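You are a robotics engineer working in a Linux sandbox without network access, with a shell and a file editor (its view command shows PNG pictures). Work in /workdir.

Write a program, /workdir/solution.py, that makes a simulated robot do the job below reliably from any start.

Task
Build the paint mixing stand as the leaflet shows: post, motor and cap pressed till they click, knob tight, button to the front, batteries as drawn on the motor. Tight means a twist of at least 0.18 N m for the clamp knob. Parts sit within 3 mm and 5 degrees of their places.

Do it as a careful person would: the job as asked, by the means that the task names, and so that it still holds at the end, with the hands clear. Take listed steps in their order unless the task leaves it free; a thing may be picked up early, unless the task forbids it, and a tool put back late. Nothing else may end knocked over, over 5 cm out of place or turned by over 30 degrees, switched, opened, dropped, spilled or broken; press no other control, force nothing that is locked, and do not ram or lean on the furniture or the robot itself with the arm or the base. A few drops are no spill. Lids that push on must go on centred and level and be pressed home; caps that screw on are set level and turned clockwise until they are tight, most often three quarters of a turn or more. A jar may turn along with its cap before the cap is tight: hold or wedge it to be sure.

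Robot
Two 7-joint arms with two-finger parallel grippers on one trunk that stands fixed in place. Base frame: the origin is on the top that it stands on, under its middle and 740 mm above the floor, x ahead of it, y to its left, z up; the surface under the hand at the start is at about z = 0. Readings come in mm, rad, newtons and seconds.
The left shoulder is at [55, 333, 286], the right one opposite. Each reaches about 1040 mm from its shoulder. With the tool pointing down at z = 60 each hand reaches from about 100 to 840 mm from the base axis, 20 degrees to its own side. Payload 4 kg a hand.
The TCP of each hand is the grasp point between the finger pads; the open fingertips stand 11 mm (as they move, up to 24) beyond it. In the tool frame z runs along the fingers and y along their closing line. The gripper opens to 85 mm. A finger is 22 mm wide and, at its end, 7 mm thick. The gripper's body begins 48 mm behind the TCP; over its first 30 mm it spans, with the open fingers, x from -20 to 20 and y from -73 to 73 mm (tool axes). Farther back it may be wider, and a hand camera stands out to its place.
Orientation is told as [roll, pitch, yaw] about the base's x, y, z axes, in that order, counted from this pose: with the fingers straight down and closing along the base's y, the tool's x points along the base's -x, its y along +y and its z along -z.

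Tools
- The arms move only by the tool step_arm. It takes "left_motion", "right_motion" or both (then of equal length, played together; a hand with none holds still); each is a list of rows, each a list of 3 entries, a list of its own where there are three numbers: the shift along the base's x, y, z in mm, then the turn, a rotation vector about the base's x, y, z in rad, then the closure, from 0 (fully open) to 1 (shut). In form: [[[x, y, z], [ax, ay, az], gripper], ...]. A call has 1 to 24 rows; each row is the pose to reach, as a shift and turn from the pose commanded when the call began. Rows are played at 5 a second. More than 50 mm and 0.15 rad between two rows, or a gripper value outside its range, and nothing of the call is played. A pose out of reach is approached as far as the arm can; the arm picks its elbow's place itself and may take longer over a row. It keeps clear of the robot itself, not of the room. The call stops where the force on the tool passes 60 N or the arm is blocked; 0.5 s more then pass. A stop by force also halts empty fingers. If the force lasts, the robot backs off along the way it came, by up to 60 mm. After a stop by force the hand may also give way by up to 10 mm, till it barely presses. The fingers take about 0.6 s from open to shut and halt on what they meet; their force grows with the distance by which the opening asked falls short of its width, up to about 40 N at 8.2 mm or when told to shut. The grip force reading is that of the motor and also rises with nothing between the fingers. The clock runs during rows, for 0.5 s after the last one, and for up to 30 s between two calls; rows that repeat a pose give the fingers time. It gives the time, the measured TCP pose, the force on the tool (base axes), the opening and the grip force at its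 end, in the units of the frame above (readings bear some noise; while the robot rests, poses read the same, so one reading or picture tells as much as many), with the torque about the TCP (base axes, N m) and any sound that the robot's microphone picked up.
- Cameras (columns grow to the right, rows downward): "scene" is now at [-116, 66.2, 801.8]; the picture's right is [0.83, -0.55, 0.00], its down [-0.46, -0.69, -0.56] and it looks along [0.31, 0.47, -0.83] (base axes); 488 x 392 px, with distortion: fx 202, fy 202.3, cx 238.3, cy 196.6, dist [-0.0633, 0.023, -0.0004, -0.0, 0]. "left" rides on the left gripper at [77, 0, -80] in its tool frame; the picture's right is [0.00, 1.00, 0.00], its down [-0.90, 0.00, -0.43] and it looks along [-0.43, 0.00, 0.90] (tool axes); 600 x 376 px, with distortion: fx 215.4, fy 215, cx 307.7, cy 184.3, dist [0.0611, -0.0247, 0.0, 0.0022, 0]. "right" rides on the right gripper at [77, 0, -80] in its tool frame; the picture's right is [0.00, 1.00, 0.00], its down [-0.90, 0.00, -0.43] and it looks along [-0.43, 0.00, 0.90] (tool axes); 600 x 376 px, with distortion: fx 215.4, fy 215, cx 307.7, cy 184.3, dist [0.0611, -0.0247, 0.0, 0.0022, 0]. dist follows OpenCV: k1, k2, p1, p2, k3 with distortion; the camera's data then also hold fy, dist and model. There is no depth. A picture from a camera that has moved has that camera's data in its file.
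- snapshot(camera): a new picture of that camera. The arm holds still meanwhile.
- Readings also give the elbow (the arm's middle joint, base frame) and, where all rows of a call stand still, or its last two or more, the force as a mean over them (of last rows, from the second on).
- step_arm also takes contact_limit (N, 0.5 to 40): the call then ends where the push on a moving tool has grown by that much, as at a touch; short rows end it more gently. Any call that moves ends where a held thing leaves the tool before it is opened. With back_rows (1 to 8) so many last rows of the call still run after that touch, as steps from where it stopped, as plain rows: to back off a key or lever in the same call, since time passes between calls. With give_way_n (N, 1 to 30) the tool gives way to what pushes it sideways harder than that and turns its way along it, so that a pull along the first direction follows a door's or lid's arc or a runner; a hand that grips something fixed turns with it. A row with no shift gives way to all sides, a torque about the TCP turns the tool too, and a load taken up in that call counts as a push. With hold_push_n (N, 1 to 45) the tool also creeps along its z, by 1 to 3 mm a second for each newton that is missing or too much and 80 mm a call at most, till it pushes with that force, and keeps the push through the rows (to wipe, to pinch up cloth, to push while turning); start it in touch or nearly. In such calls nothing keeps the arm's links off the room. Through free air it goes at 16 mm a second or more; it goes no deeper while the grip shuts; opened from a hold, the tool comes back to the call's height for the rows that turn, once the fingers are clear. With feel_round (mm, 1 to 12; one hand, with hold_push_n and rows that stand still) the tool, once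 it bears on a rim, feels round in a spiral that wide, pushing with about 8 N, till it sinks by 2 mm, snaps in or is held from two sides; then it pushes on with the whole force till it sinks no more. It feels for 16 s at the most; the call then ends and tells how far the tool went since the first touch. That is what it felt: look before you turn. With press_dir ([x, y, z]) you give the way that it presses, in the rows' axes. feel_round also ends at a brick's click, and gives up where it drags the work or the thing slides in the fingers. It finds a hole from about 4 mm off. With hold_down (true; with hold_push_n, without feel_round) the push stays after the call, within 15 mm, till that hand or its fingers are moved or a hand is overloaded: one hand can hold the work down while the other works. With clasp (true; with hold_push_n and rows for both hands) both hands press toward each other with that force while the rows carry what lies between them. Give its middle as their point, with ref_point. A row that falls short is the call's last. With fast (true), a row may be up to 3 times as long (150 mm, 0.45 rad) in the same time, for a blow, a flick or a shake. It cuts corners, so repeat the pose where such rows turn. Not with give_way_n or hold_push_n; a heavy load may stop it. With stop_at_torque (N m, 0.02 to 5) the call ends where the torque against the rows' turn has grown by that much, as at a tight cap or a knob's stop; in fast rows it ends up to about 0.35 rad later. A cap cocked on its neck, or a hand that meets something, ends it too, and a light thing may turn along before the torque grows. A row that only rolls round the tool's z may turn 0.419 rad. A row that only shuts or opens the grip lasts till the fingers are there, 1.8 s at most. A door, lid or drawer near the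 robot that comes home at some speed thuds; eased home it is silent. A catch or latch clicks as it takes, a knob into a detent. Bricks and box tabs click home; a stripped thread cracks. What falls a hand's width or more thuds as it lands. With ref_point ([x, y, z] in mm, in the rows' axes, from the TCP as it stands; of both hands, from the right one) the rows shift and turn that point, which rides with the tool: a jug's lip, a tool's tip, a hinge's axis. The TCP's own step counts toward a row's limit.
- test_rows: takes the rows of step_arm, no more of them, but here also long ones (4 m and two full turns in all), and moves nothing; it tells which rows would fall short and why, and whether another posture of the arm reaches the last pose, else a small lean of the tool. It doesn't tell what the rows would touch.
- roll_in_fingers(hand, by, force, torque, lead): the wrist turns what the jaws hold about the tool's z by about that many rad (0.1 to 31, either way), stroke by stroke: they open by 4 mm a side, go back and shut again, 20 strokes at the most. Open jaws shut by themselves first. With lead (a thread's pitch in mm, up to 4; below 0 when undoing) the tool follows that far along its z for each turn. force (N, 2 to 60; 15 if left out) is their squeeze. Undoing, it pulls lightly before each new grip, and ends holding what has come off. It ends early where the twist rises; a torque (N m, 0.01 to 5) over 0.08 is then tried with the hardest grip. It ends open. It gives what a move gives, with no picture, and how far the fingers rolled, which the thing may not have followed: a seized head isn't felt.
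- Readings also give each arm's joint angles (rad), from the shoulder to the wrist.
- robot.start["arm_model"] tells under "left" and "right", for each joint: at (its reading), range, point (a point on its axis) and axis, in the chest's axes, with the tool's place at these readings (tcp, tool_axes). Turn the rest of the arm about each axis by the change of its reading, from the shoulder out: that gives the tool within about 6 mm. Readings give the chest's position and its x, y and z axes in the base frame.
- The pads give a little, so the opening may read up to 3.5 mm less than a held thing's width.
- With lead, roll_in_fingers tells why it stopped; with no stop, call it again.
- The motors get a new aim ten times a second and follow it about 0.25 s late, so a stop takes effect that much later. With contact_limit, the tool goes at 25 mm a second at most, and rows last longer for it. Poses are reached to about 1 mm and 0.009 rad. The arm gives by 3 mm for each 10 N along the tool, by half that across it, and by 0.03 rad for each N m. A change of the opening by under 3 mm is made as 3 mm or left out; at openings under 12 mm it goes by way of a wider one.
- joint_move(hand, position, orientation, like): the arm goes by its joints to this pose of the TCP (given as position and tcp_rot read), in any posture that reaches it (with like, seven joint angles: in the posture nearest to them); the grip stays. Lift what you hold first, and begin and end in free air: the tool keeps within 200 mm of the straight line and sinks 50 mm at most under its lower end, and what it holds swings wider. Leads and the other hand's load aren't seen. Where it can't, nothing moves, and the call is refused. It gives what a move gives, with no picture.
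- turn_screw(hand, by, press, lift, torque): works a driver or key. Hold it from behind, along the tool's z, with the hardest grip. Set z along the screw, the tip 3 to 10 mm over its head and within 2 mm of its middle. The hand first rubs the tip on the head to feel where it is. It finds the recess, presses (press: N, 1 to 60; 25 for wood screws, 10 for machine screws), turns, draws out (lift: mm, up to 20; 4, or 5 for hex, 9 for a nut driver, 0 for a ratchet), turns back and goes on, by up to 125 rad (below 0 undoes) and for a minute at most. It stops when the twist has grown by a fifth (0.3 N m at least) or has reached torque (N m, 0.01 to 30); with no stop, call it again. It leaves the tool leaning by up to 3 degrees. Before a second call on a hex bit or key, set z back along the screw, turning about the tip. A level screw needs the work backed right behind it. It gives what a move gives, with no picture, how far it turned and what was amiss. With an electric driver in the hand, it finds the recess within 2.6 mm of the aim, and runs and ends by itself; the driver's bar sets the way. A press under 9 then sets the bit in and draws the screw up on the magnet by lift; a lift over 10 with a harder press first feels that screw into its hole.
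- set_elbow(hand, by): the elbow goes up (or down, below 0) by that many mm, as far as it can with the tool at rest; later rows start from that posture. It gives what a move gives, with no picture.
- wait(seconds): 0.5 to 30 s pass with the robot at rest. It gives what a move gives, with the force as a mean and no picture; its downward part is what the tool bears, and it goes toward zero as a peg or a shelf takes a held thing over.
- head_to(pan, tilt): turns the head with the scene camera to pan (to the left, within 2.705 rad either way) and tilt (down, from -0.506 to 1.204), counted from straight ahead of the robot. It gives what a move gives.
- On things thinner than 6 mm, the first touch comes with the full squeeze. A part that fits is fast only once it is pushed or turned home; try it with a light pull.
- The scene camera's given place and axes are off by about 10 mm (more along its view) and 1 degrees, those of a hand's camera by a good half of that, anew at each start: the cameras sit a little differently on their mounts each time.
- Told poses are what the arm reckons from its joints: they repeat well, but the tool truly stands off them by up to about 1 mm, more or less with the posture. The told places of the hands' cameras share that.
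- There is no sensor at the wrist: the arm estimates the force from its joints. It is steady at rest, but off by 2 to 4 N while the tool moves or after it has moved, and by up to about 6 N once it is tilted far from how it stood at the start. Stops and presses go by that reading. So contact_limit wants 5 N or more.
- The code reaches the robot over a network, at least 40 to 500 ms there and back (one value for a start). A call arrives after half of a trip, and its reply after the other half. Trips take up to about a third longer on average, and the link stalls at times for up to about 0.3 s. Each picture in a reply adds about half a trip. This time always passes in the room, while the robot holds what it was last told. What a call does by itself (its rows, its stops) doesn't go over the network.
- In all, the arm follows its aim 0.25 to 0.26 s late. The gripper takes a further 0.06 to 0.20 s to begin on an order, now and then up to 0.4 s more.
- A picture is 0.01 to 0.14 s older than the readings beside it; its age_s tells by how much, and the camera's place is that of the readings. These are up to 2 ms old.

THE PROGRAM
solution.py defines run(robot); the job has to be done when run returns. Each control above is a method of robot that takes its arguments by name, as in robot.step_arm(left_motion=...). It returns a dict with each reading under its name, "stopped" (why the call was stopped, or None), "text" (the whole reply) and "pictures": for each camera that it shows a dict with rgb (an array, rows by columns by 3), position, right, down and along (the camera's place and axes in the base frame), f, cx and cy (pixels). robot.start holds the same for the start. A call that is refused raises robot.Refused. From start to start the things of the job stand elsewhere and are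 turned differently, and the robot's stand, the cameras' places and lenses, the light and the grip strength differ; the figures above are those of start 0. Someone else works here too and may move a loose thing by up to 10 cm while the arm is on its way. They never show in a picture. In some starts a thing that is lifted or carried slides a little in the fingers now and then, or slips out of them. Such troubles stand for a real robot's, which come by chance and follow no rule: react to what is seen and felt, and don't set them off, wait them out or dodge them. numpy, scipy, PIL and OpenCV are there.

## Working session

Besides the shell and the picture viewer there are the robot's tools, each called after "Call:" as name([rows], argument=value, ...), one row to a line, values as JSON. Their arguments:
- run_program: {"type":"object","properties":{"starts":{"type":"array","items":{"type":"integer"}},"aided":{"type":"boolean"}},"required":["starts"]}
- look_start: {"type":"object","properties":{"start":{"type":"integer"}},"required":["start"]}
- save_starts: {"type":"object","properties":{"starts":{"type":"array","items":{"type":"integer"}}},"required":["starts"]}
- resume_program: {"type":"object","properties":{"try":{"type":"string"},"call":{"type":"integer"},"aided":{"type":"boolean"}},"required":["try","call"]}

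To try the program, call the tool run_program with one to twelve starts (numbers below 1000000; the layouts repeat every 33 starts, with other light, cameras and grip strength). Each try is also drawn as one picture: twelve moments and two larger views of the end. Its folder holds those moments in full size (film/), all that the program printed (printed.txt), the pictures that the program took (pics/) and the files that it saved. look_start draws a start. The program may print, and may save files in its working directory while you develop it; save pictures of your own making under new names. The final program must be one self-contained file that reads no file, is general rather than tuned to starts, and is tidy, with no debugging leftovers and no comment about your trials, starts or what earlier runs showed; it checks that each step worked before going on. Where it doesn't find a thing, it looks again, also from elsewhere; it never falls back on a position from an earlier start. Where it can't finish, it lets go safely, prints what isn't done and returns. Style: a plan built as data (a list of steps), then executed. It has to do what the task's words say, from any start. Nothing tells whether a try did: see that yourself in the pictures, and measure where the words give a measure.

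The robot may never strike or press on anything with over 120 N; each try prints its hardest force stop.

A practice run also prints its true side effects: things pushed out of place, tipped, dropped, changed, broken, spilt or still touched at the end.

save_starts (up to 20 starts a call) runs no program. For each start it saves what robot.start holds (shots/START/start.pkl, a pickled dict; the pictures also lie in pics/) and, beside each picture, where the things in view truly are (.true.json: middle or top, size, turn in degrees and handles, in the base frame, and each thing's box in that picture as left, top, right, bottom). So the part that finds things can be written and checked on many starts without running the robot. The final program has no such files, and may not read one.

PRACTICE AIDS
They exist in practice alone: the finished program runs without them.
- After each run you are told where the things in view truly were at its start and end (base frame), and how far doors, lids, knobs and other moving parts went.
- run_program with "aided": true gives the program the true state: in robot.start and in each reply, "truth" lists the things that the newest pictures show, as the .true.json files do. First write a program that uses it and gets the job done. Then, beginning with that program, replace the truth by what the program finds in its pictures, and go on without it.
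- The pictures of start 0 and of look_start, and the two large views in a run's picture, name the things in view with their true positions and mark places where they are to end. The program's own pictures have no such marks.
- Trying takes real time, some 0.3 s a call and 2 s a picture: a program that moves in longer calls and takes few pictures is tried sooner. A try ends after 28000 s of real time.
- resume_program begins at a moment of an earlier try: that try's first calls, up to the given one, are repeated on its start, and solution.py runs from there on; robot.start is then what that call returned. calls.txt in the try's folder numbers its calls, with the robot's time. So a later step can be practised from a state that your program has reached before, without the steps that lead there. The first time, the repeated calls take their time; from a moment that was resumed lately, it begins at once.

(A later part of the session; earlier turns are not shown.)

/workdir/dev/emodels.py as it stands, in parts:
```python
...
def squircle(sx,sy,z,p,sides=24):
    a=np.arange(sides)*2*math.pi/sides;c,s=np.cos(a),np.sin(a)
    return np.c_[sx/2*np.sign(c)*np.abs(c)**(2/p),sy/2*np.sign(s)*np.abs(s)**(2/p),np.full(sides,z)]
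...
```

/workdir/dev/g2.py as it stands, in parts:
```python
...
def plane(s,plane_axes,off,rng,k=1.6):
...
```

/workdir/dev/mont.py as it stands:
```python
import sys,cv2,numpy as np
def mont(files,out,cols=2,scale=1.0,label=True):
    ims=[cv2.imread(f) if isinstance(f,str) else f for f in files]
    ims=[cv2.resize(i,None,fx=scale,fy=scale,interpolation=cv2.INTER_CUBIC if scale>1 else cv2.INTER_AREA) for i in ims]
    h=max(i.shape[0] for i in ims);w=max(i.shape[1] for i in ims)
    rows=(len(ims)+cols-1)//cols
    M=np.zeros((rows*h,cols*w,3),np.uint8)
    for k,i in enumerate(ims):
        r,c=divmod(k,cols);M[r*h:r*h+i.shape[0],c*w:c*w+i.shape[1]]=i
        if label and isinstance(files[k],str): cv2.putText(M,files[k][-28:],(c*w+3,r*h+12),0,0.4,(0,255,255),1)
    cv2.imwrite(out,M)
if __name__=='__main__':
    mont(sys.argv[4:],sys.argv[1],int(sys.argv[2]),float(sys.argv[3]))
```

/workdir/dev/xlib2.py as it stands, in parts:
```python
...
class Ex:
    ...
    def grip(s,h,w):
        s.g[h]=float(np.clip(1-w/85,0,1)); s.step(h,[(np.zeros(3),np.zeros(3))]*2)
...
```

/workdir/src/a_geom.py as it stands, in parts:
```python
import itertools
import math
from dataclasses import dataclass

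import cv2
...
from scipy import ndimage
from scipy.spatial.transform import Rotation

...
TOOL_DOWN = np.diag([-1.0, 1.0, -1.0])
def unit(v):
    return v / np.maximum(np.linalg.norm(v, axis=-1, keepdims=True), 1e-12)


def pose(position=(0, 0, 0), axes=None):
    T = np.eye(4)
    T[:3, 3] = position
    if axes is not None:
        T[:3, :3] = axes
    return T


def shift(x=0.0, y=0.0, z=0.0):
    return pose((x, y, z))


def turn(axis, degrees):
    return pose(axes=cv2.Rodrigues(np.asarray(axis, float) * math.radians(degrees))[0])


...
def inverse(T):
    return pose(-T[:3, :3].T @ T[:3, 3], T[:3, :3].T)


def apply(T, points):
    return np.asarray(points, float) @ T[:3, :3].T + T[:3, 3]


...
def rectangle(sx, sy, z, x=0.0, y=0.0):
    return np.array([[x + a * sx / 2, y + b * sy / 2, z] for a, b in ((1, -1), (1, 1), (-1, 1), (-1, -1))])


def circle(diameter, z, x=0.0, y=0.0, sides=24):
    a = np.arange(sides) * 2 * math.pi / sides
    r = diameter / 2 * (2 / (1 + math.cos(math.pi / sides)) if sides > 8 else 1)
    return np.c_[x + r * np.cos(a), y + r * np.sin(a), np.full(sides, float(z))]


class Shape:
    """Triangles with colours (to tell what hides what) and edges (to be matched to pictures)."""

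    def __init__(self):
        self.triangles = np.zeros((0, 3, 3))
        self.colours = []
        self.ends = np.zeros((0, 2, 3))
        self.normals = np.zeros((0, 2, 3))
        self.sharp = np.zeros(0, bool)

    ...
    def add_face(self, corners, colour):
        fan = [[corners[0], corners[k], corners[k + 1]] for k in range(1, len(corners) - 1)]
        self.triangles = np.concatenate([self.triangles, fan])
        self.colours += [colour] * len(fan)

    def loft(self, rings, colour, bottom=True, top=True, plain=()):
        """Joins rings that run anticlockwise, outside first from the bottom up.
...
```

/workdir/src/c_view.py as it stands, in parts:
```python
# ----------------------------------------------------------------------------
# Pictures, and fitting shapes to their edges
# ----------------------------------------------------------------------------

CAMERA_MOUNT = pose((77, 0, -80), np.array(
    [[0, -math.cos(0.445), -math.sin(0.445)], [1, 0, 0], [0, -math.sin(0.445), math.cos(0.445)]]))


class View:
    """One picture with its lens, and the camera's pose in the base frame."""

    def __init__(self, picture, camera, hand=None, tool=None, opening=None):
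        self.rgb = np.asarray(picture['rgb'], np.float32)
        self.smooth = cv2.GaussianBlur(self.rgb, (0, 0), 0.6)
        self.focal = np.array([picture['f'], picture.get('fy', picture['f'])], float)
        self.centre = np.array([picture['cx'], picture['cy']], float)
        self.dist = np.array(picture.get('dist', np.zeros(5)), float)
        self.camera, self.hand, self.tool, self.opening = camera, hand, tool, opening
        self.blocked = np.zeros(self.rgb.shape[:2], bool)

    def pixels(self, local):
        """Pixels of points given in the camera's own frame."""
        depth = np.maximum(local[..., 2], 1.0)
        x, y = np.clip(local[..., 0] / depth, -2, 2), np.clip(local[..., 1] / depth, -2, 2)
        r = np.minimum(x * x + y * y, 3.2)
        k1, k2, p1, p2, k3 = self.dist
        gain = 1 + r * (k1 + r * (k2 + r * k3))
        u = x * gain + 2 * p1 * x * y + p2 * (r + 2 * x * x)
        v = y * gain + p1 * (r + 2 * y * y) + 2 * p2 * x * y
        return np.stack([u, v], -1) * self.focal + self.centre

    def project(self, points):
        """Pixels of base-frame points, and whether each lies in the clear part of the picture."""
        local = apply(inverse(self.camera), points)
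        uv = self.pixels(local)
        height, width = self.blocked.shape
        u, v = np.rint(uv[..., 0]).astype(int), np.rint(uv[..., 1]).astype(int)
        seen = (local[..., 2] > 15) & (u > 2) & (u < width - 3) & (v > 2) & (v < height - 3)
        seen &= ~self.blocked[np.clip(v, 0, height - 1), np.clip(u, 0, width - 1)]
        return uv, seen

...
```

View /workdir/dev/m.png

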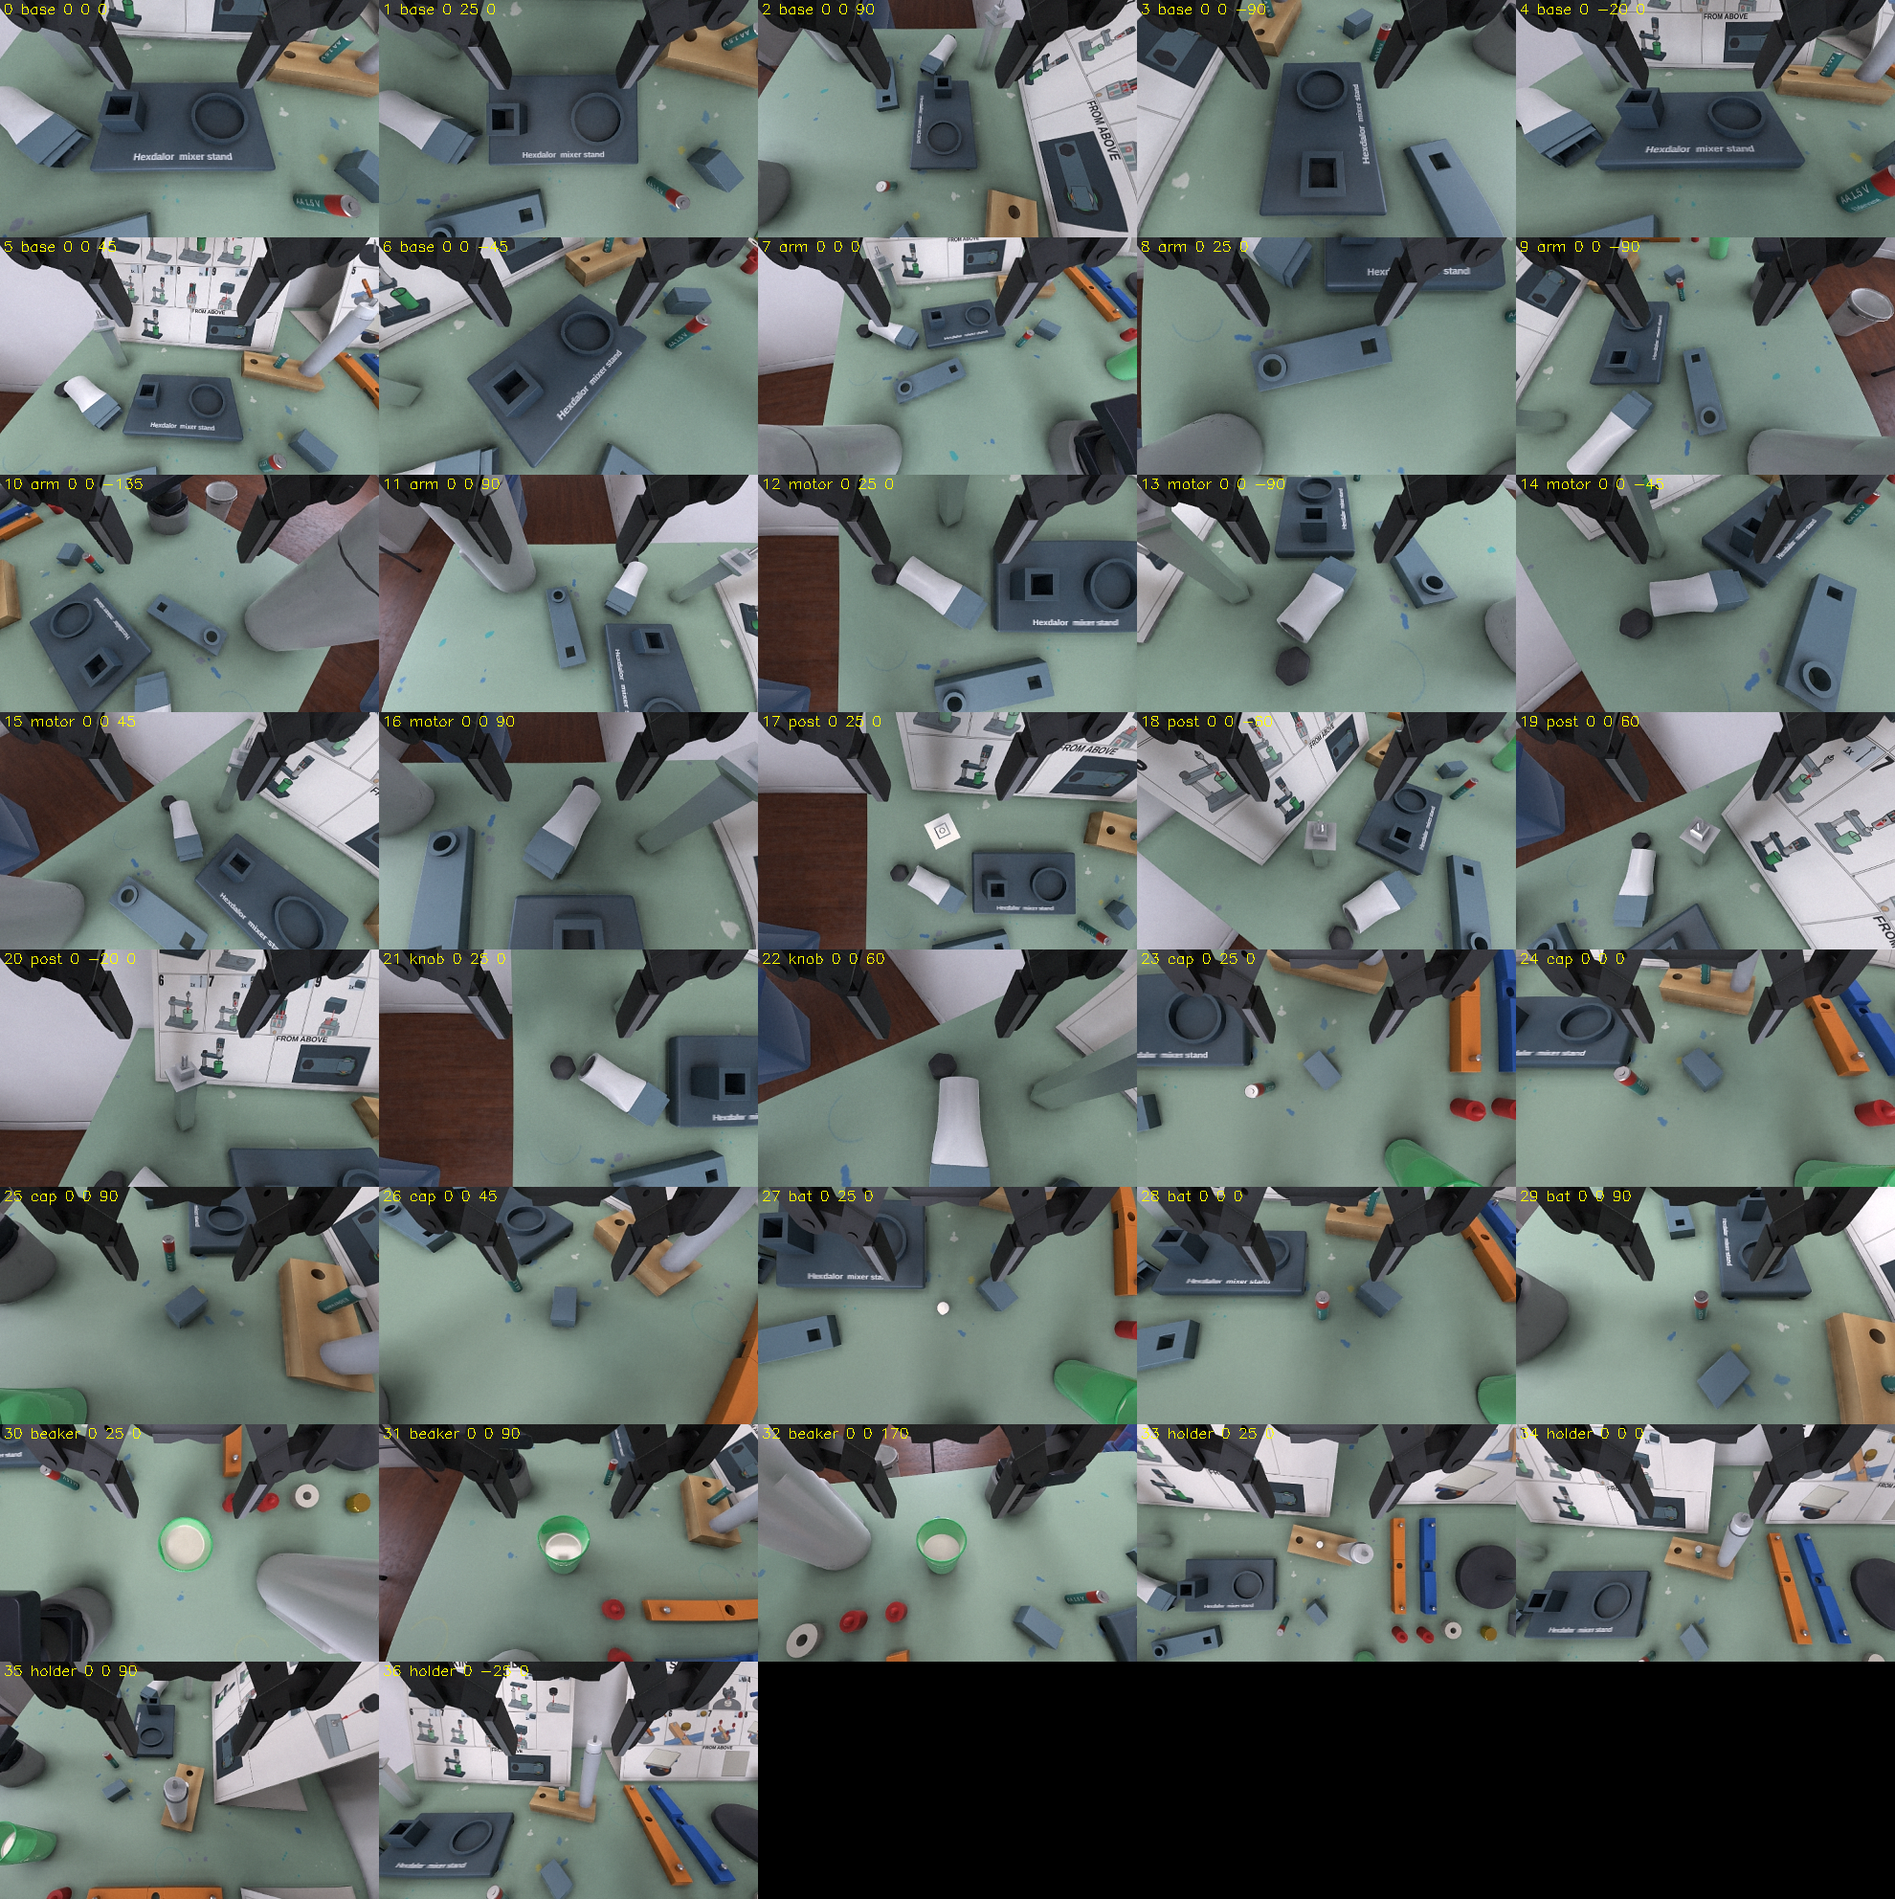

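```bash
cd /workdir && python - <<'E'
s=open('src/a_geom.py').read()
s=s.replace("from dataclasses import dataclass\n","from dataclasses import dataclass, field\n")
s=s.replace('''class Shape:
''','''def squircle(sx, sy, z, power, sides=24):
    a = np.arange(sides) * 2 * math.pi / sides
    xy = np.c_[np.cos(a), np.sin(a)]
    return np.c_[np.sign(xy) * np.abs(xy) ** (2 / power) * [sx / 2, sy / 2], np.full(sides, float(z))]


class Shape:
''')
s+='''

# ----------------------------------------------------------------------------
# Solids: plain bodies, to keep clear of
# ----------------------------------------------------------------------------

class Solid:
    """A prism with rounded corners that stands along the z axis of pose T."""

    def __init__(self, sx, sy, low, high, x=0.0, y=0.0, corner=0.0, T=np.eye(4)):
        self.pose = T @ shift(x, y, (low + high) / 2)
        self.half = np.array([sx, sy, high - low]) / 2
        self.corner = corner

    def distance(self, points):
        q = np.abs((points - self.pose[:3, 3]) @ self.pose[:3, :3]) - self.half
        a, b, up = q[..., 0] + self.corner, q[..., 1] + self.corner, q[..., 2]
        side = np.hypot(np.maximum(a, 0), np.maximum(b, 0)) + np.minimum(np.maximum(a, b), 0) - self.corner
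        return np.hypot(np.maximum(side, 0), np.maximum(up, 0)) + np.minimum(np.maximum(side, up), 0)

    def skin(self, spacing):
        """Points all over the surface."""
        lines = [np.linspace(-h, h, max(2, math.ceil(2 * h / spacing) + 1)) for h in self.half]
        grid = np.stack(np.meshgrid(*lines, indexing='ij'), -1).reshape(-1, 3)
        points = grid[(np.abs(grid) > self.half - 1e-6).any(1)]
        core = np.clip(points[:, :2], self.corner - self.half[:2], self.half[:2] - self.corner)
        out = points[:, :2] - core
        points[:, :2] = core + unit(out) * np.minimum(np.linalg.norm(out, axis=1, keepdims=True), self.corner)
        return apply(self.pose, points)


def rod(diameter, low, high, x=0.0, y=0.0, T=np.eye(4)):
    return Solid(diameter, diameter, low, high, x, y, diameter / 2, T)


def distance_to(solids, points):
    return np.min([solid.distance(points) for solid in solids], axis=0)


class Cloud:
    """Points with margins, in small groups so that groups far from everything can be skipped."""

    def __init__(self, points, margins):
        self.points, self.margins = points, margins
        _, group = np.unique(np.floor(points / 36 + 0.5), axis=0, return_inverse=True)
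        self.group = group.ravel()
        count = np.bincount(self.group)
        self.centres = np.stack([np.bincount(self.group, axis) / count for axis in points.T], 1)
        self.radii = np.zeros(len(count))
        np.maximum.at(self.radii, self.group, np.linalg.norm(points - self.centres[self.group], axis=1) + margins)

    def clearance(self, poses, distance, enough):
        """The least distance from these points, at each of the poses, to what distance() measures."""
        R, t = poses[:, :3, :3], poses[:, :3, 3]
        centres = self.centres @ R.transpose(0, 2, 1) + t[:, None]
        rough = distance(centres.reshape(-1, 3), enough + self.radii.max()).reshape(len(poses), -1)
        least = np.minimum((rough + self.radii).min(1), enough)
        at, point = np.nonzero(((rough - self.radii < enough) & (least > -5)[:, None])[:, self.group])
        points = np.einsum('nij,nj->ni', R[at], self.points[point]) + t[at]
        np.minimum.at(least, at, distance(points, enough + self.margins.max()) - self.margins[point])
        return least
'''
s=s.replace("import itertools\n","import functools\nimport itertools\n")
open('src/a_geom.py','w').write(s)
E
cat > src/b_body.py <<'E'
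# ----------------------------------------------------------------------------
# The robot's own body
# ----------------------------------------------------------------------------

FULL_OPENING = 85.0
WRIST_BEHIND = 309.5


def fingertip(opening):
    """How far the fingertips stand beyond the TCP."""
    return math.sqrt(57.49 ** 2 - (opening / 2 - 5.7) ** 2) - 33


def finger_link(start, end, thick, wide):
    """A bar between two points of the tool's y-z plane."""
    dy, dz = np.subtract(end, start)
    T = shift(0, *start) @ turn(X, -math.degrees(math.atan2(dy, dz)))
    return Solid(wide, thick, -3, math.hypot(dy, dz) + 3, T=T)


@functools.lru_cache(maxsize=None)
def gripper(opening):
    """The gripper's solids in the tool frame: pads, links and body."""
    half, tip = opening / 2, fingertip(opening)
    swing = math.radians(33.2) - math.atan2(half - 5.7, tip + 33)
    knuckle = np.array([30.6 + 31.7 * math.cos(swing), -83.5 + 31.7 * math.sin(swing)])
    heel, spur = np.array([half + 7, tip - 44]), np.array([half + 25.5, tip - 50])
    pads, links = [], []
    for side in (1, -1):
        pads += [Solid(22, 7, tip - 37.5, tip, y=side * (half + 3.5)),
                 Solid(15, 5.5, tip - 40, tip - 7, y=side * (half + 9.75))]
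        bars = [((12.7, -77), heel, 12, 39), (heel, spur, 11, 27), (spur + (0, 2), knuckle, 13, 27),
                ((30.6, -83), knuckle, 12, 14)]
        links += [finger_link(np.multiply(a, (side, 1)), np.multiply(b, (side, 1)), *size) for a, b, *size in bars]
    body = [Solid(36, 56, -80, -48), Solid(64, 84, -99, -76, corner=25), rod(76, -200, -99),
            rod(92, -WRIST_BEHIND, -200), Solid(26, 34, -120, -80, x=-44), Solid(30, 36, -112, -82, x=81),
            Solid(40, 24, -128, -102, x=55), Solid(50, 94, -162, -140, x=60)]
    return pads, links, body


@functools.lru_cache(maxsize=None)
def gripper_cloud(opening):
    skins = [(solid.skin(spacing), margin)
             for solids, spacing, margin in zip(gripper(opening), (6, 11, 17), (0.0, 2.0, 6.0)) for solid in solids]
    return Cloud(np.concatenate([skin for skin, _ in skins]),
                 np.concatenate([np.full(len(skin), margin) for skin, margin in skins]))


HAND_SPHERES = np.array([[0, 0, -5, 55], [0, 0, -70, 75], [75, 0, -100, 32], [50, 0, -150, 58], [0, 0, -150, 45],
                         [0, 0, -205, 52], [0, 0, -260, 52]], float)

TRUNK = ([rod(100, 0, 235, 60, y) for y in (330, -330)]
         + [rod(112, 0, 60), Solid(190, 66, 60, 112, x=-38, corner=15),
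            Solid(56, 44, 0, 700, T=shift(-10, 0, 100) @ turn(Y, -7)), rod(190, 730, 880, x=-100)])
SHOULDERS = [rod(146, 235, 340, 60, y) for y in (330, -330)]
E
cat > src/c_parts.py <<'E'
# ----------------------------------------------------------------------------
# The kit: each part in its own frame, z up from its foot, the front towards -y
# ----------------------------------------------------------------------------

@dataclass(eq=False)
class Grip:
    """Where the tool stands, in a part's frame, to hold it across a width."""
    tool: np.ndarray
    width: float
    fits: bool
    cost: float


def grips(width, point, depth, yaws, pitches, fits_up_to=180, cost=0.0):
    """Grips that reach depth past a point, from above or pitched about the closing line.

    Those pitched by fits_up_to degrees at most are good for fitting the part, the others only for moving it."""
    return [Grip(shift(*point) @ turn(Z, yaw) @ turn(Y, pitch) @ pose(axes=TOOL_DOWN)
                 @ shift(z=depth - 8 * abs(math.sin(math.radians(2 * pitch))) - fingertip(width)),
                 width, abs(pitch) <= fits_up_to, cost)
            for yaw in yaws for pitch in pitches]


def both_ways(*pitches):
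    return sorted({sign * pitch for pitch in pitches for sign in (1, -1)})


@dataclass(eq=False)
class Kind:
    name: str
    shape: Shape
    solids: list
    rests: list = field(default_factory=lambda: [np.eye(4)])
    symmetry: int = 1
    grips: list = field(default_factory=list)
    squeeze: float = 20.0
    level: bool = False

    def __post_init__(self):
        self.spins = np.array([turn(Z, 360 * k / self.symmetry) for k in range(self.symmetry)])
        self.skin = np.concatenate([solid.skin(7) for solid in self.solids])
        self.cloud = Cloud(self.skin, np.zeros(len(self.skin)))
        self.middle = (self.skin.min(0) + self.skin.max(0)) / 2
        self.radius = float(np.linalg.norm(self.skin - self.middle, axis=1).max())
        self.rests = [self.on_table(rest) for rest in self.rests]
        self.grips = [grip for grip in self.grips if self.room_in(grip) > 0.5]

    def on_table(self, R):
        """The part turned by R, its middle over the origin and its lowest point at z = 0."""
        x, y, _ = apply(R, self.middle)
        return shift(-x, -y, -apply(R, self.shape.triangles)[..., 2].min()) @ R

    def room_in(self, grip):
        """How far the part stays from all of the gripper but its pads."""
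        _, links, body = gripper(round(grip.width))
        return distance_to(links + body, apply(inverse(grip.tool), self.skin)).min()


ROUND = 24
UPRIGHT, INVERTED = np.eye(4), turn(X, 180)


def base_kind():
    shape = Shape().loft([rectangle(184.5, 111.5, 3.5), rectangle(184.5, 111.5, 18)], 'navy')
    shape.loft([rectangle(32.5, 32.5, 18, -60), rectangle(32.5, 32.5, 48, -60), rectangle(21, 21, 48, -60),
                rectangle(21, 21, 18.1, -60)], 'navy', bottom=False, top=False, plain=(3,))
    shape.loft([circle(61, 18, 40), circle(61, 26, 40), circle(53.6, 26, 40), circle(53.6, 18.1, 40)],
               'navy', bottom=False, top=False)
    kind = Kind('base', shape, [Solid(185, 112, 0, 18), Solid(33, 33, 18, 48, x=-60), rod(61, 18, 26, x=40)])
    kind.rests = [UPRIGHT]
    return kind


def post_kind():
    sizes = [(20, 0), (20, 107), (32.2, 107), (32.2, 110), (14.4, 110), (14.4, 121.4), (10.8, 123.2)]
    shape = Shape().loft([rectangle(side, side, z) for side, z in sizes], 'steel')
    shape.loft([circle(6, 123.2, sides=12), circle(6, 136, sides=12)], 'steel', bottom=False)
    solids = [Solid(20, 20, 0, 107), Solid(32.2, 32.2, 107, 110), Solid(14.4, 14.4, 110, 123), rod(6, 123, 136)]
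    return Kind('post', shape, solids, [UPRIGHT, turn(X, 86.7)], 4,
                grips(14.4, (0, 0, 116), 4.5, [0], both_ways(0, 12, 24))
                + grips(20, (0, 0, 70), 12, [0], both_ways(45, 57, 70), cost=0.5)
                + grips(20, (0, 0, 78), 8.5, [0], both_ways(80, 90, 105, 120), cost=0.5))


def beaker_kind():
    shape = Shape().loft([circle(50, 0), circle(58.7, 78), circle(56, 78), circle(51, 35)],
                         ['green', 'green', 'green'], top=False, plain=(3,))
    shape.add_face(circle(51, 35), 'paint')
    return Kind('beaker', shape, [rod(55, 0, 40), rod(58.7, 40, 78)], [UPRIGHT], ROUND,
                grips(57.2, (0, 0, 64), 12, [0], both_ways(0, 15, 30, 45)), squeeze=2.6, level=True)


def arm_kind():
    shape = Shape().loft([rectangle(140, 41.5, 0), rectangle(140, 41.5, 14.3)], 'slate')
    shape.outline(rectangle(15.1, 15.1, 14.3, -50.3), Z)
    shape.loft([circle(26.85, 14.3, 49.5), circle(26.85, 20.5, 49.5)], 'slate', bottom=False)
    shape.outline(circle(17.5, 20.5, 49.5), Z)
    holds = [grip for x in (0, -18, 18, -36, 36, -54, 54) for grip in grips(
        41.7, (x, 0, 7), 4.3, [0, 180], both_ways(0, 15, 30, 45), 180 if -20 < x < 20 else -1, abs(x) / 40)]
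    return Kind('arm', shape, [Solid(140, 41.5, 0, 14.3), rod(27, 14.3, 20.5, x=49.5)], [UPRIGHT], 1, holds)


def knob_kind():
    shape = Shape().loft([circle(25, 0), circle(25, 4), circle(30, 4), circle(30, 16.5), circle(24, 19)],
                         'black', plain=(1, 4))
    return Kind('knob', shape, [rod(31, 0, 19)], [UPRIGHT], ROUND,
                grips(29.6, (0, 0, 11), 4.5, [0], both_ways(0, 15, 30, 42), fits_up_to=0))


def whisk_kind():
    shape = Shape().loft([circle(23.2, 118), circle(23.2, 131)], 'white')
    shape.loft([circle(5.5, 131, sides=12), circle(5.5, 142, sides=12)], 'steel', bottom=False)
    return Kind('whisk', shape, [rod(14, 0, 118), rod(23.2, 118, 131), rod(6, 131, 142)], [turn(X, 88)], ROUND,
                grips(23.2, (0, 0, 125), 4.5, [0], both_ways(0, 12, 24)))


def motor_kind():
    shape = Shape().loft([circle(36, 0), circle(36.2, 35), squircle(41.5, 25.7, 64, 8)], 'white',
                         top=False, plain=(1, 2)).outline(circle(27.7, 0), -Z)
    shape.loft([rectangle(42, 26.2, 64), rectangle(42, 26.2, 93.8)], 'slate')
    shape.loft([rectangle(37.4, 21.8, 93.8), rectangle(37.4, 21.8, 102)], 'slate', bottom=False)
    solids = [rod(36, 0, 40), Solid(40, 33, 40, 64, corner=12), Solid(42, 26, 64, 94), Solid(37.4, 22, 94, 102)]
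    return Kind('motor', shape, solids, [UPRIGHT, turn(X, 99.2)], 1,
                grips(42, (0, 0, 80), 10, [90, -90], both_ways(0, 15, 30), fits_up_to=0)
                + grips(42, (0, 0, 77), 11, [90, -90], both_ways(45, 57, 70), fits_up_to=0)
                + grips(42, (0, 0, 77), 7, [90, -90], both_ways(85, 100, 115, 130), fits_up_to=0))


def battery_kind():
    shape = Shape().loft([circle(13.7, z, sides=16) for z in (0, 34.3, 48.3)], ['teal', 'red'], False, False)
    shape.add_face(circle(13.7, 0, sides=16)[::-1], 'steel')
    shape.add_face(circle(13.7, 48.3, sides=16), 'steel')
    return Kind('battery', shape, [rod(13.8, 0, 50)], [UPRIGHT, INVERTED, turn(X, 90)], ROUND,
                grips(13.7, (0, 0, 43), 5.5, [0], both_ways(0, 15, 30))
                + grips(13.7, (0, 0, 7), 5.5, [0], both_ways(180, 165, 150)))


def cap_kind():
    shape = Shape().loft([rectangle(42, 26, 0), rectangle(42, 26, 24.5)], 'slate')
    return Kind('cap', shape, [Solid(42, 26, 0, 24.5)], [UPRIGHT], 2,
                grips(26, (0, 0, 15), 7, [0], both_ways(0, 15, 30, 42), fits_up_to=0)
                + grips(42, (0, 0, 15), 7, [90], both_ways(0, 15, 30, 42), fits_up_to=0, cost=0.2))


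def holder_kind():
    shape = Shape().loft([rectangle(140, 60, 0), rectangle(140, 60, 23.6)], 'wood')
    shape.loft([circle(28, 23.6, 47), circle(28, 148, 47)], 'white', bottom=False)
    return Kind('holder', shape, [Solid(140, 60, 0, 23.6), rod(28, 23.6, 148, x=47)])


BASE, POST, BEAKER, ARM, KNOB = base_kind(), post_kind(), beaker_kind(), arm_kind(), knob_kind()
WHISK, MOTOR, BATTERY, CAP, HOLDER = whisk_kind(), motor_kind(), battery_kind(), cap_kind(), holder_kind()
E
git mv 2>/dev/null; mv src/c_view.py src/d_view.py
cat > src/f_world.py <<'E'
# ----------------------------------------------------------------------------
# What stands on the table
# ----------------------------------------------------------------------------

CELL = 10.0
GRID_LOW, GRID_HIGH = np.array([-80.0, -520.0]), np.array([720.0, 800.0])
TALLEST = 275.0


@dataclass(eq=False)
class Thing:
    kind: Kind
    pose: np.ndarray
    fitted: bool = False

    @property
    def middle(self):
        return apply(self.pose, self.kind.middle)


class Clutter:
    """All that is not part of the kit, as a height over each cell of the table."""

    def __init__(self, heights, bare):
        self.heights, self.bare = heights, bare
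        levels = (np.arange(45) + 0.5) * CELL
        filled = levels < heights[..., None]
        away = ndimage.distance_transform_edt(~filled) - 0.5 if filled.any() else np.full(filled.shape, 99.0)
        self.field = (away * CELL).astype(np.float32)

    @staticmethod
    def cells():
        lines = [np.arange(low + CELL / 2, high, CELL) for low, high in zip(GRID_LOW, GRID_HIGH)]
        return np.stack(np.meshgrid(*lines, indexing='ij'), -1)

    @classmethod
    def unknown(cls):
        shape = cls.cells().shape[:2]
        return cls(np.full(shape, TALLEST), np.zeros(shape, bool))

    def distance(self, points):
        index = (points - np.r_[GRID_LOW, 0]) / CELL - 0.5
        above = np.maximum(points[:, 2] - CELL * self.field.shape[2], 0)
        return ndimage.map_coordinates(self.field, index.T, order=1, mode='nearest') + above


@dataclass
class World:
    things: list
    clutter: Clutter
    spheres: np.ndarray = field(default_factory=lambda: np.zeros((0, 4)))

    def without(self, *gone):
        return World([thing for thing in self.things if thing not in gone], self.clutter, self.spheres)

    def plus(self, *more):
        return World(self.things + list(more), self.clutter, self.spheres)

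    def among(self, spheres):
        return World(self.things, self.clutter, spheres)

    def distance(self, points, enough, trunk=TRUNK + SHOULDERS):
        """How far points are from everything, exact up to enough; the table's height is known best."""
        least = np.minimum(self.clutter.distance(points), 2.5 * points[:, 2])
        bodies = [(thing.middle, thing.kind.radius, thing.pose, thing.kind.solids) for thing in self.things]
        bodies += [(solid.pose[:3, 3], np.linalg.norm(solid.half), np.eye(4), [solid]) for solid in trunk]
        square = np.einsum('ij,ij->i', points, points)
        for middle, radius, T, solids in bodies:
            near = np.flatnonzero(square - 2 * points @ middle + middle @ middle < (radius + enough) ** 2)
            if len(near):
                least[near] = np.minimum(least[near], distance_to(solids, apply(inverse(T), points[near])))
        for *middle, radius in self.spheres:
            away = np.sqrt(np.maximum(square - 2 * points @ middle + np.dot(middle, middle), 0))
            least = np.minimum(least, away - radius)
        return least

    def free_spots(self, count):
        """Places on the bare table that lie farthest from all things, and apart from each other."""
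        cells = Clutter.cells()
        room = ndimage.distance_transform_edt(self.clutter.bare) * CELL
        points = np.c_[cells.reshape(-1, 2), np.zeros(room.size)]
        for thing in self.things:
            outline = apply(thing.pose, thing.kind.skin)[::3, :2]
            room = np.minimum(room, cKDTree(outline).query(points[:, :2])[0].reshape(room.shape))
        room = np.minimum(room, distance_to(TRUNK, points + 20 * Z).reshape(room.shape) - 25)
        merit = np.where(room > 38, np.minimum(room, 85) - 0.12 * np.abs(cells[..., 0] - 290), -np.inf)
        merit[(cells[..., 0] < 130) | (cells[..., 0] > 480) | (cells[..., 1] < -300)] = -np.inf
        spots = []
        while len(spots) < count and np.isfinite(merit.max()):
            best = np.unravel_index(np.argmax(merit), merit.shape)
            spots.append(cells[best])
            merit[np.linalg.norm(cells - cells[best], axis=-1) < 70] = -np.inf
        return spots
E
sed -i 's/^from scipy.spatial.transform import Rotation/from scipy.spatial import cKDTree\nfrom scipy.spatial.transform import Rotation/' src/a_geom.py
python - <<'E'
import os;os.chdir('/workdir')
exec(open('dev/off.py').read())
for k in (BASE,POST,BEAKER,ARM,KNOB,WHISK,MOTOR,BATTERY,CAP,HOLDER): print(k.name,len(k.grips),len(k.skin),k.middle,k.radius,[r[:3,3] for r in k.rests],[round(k.room_in(g),1) for g in k.grips][:30])
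c=gripper_cloud(40);print(len(c.points),len(c.centres),c.radii.max(),fingertip(85),fingertip(0))
E
```

```text
base 0 1512 [ 0.  0. 24.] 110.76213251829346 [array([0., 0., 0.])] []
post 17 340 [ 0.  0. 68.] 69.45502141674135 [array([0., 0., 0.]), array([ 0.  , 67.89,  9.98])] [np.float64(22.8), np.float64(19.8), np.float64(17.1), np.float64(19.8), np.float64(22.8), np.float64(11.5), np.float64(3.8), np.float64(3.8), np.float64(11.5), np.float64(14.1), np.float64(19.8), np.float64(18.6), np.float64(15.3), np.float64(15.3), np.float64(18.6), np.float64(19.8), np.float64(14.1)]
beaker 7 702 [ 0.  0. 39.] 48.81006556029197 [array([0., 0., 0.])] [np.float64(14.6), np.float64(14.9), np.float64(14.7), np.float64(12.9), np.float64(14.7), np.float64(14.9), np.float64(14.6)]
arm 98 448 [ 0.    0.   10.25] 73.72669123187342 [array([0., 0., 0.])] [np.float64(10.0), np.float64(19.8), np.float64(25.7), np.float64(27.0), np.float64(25.7), np.float64(18.1), np.float64(10.0), np.float64(10.0), np.float64(18.1), np.float64(25.7), np.float64(27.0), np.float64(25.7), np.float64(19.8), np.float64(10.0), np.float64(9.8), np.float64(19.6), np.float64(25.7), np.float64(27.0), np.float64(25.8), np.float64(19.6), np.float64(9.9), np.float64(9.9), np.float64(19.6), np.float64(25.8), np.float64(27.0), np.float64(25.7), np.float64(19.6), np.float64(9.8), np.float64(9.9), np.float64(19.6)]
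knob 7 112 [0.  0.  9.5] 18.179658962697843 [array([0., 0., 0.])] [np.float64(29.5), np.float64(29.6), np.float64(28.6), np.float64(26.0), np.float64(28.6), np.float64(29.6), np.float64(29.5)]
whisk 5 224 [ 0.  0. 71.] 71.34423592694787 [array([ 0.  , 70.96,  7.52])] [np.float64(27.5), np.float64(24.5), np.float64(21.7), np.float64(24.5), np.float64(27.5)]
motor 38 608 [ 0.  0. 51.] 55.42282923128339 [array([0., 0., 0.]), array([ 0.  , 50.34, 27.93])] [np.float64(12.6), np.float64(10.4), np.float64(8.7), np.float64(10.4), np.float64(12.6), np.float64(12.6), np.float64(10.4), np.float64(8.7), np.float64(10.4), np.float64(12.6), np.float64(15.1), np.float64(13.7), np.float64(11.9), np.float64(11.9), np.float64(13.7), np.float64(15.1), np.float64(15.1), np.float64(13.7), np.float64(11.9), np.float64(11.9), np.float64(13.7), np.float64(15.1), np.float64(9.3), np.float64(15.5), np.float64(18.8), np.float64(18.9), np.float64(18.9), np.float64(18.8), np.float64(15.5), np.float64(9.3)]
battery 11 74 [ 0.  0. 25.] 25.934725755249467 [array([0., 0., 0.]), array([ 0. ,  0. , 48.3]), array([ 0.  , 25.  ,  6.92])] [np.float64(31.8), np.float64(29.4), np.float64(26.0), np.float64(29.4), np.float64(31.8), np.float64(26.0), np.float64(29.4), np.float64(31.8), np.float64(31.8), np.float64(29.4), np.float64(26.0)]
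cap 14 130 [ 0.    0.   12.25] 27.56923103751717 [array([0., 0., 0.])] [np.float64(18.6), np.float64(19.9), np.float64(21.5), np.float64(22.1), np.float64(21.5), np.float64(19.9), np.float64(18.6), np.float64(23.8), np.float64(23.8), np.float64(23.1), np.float64(22.1), np.float64(23.1), np.float64(23.8), np.float64(23.8)]
holder 0 916 [ 0.  0. 74.] 106.18851161966627 [array([0., 0., 0.])] []
1514 102 33.3188568942048 11.168541972766093 24.20673124729292
```

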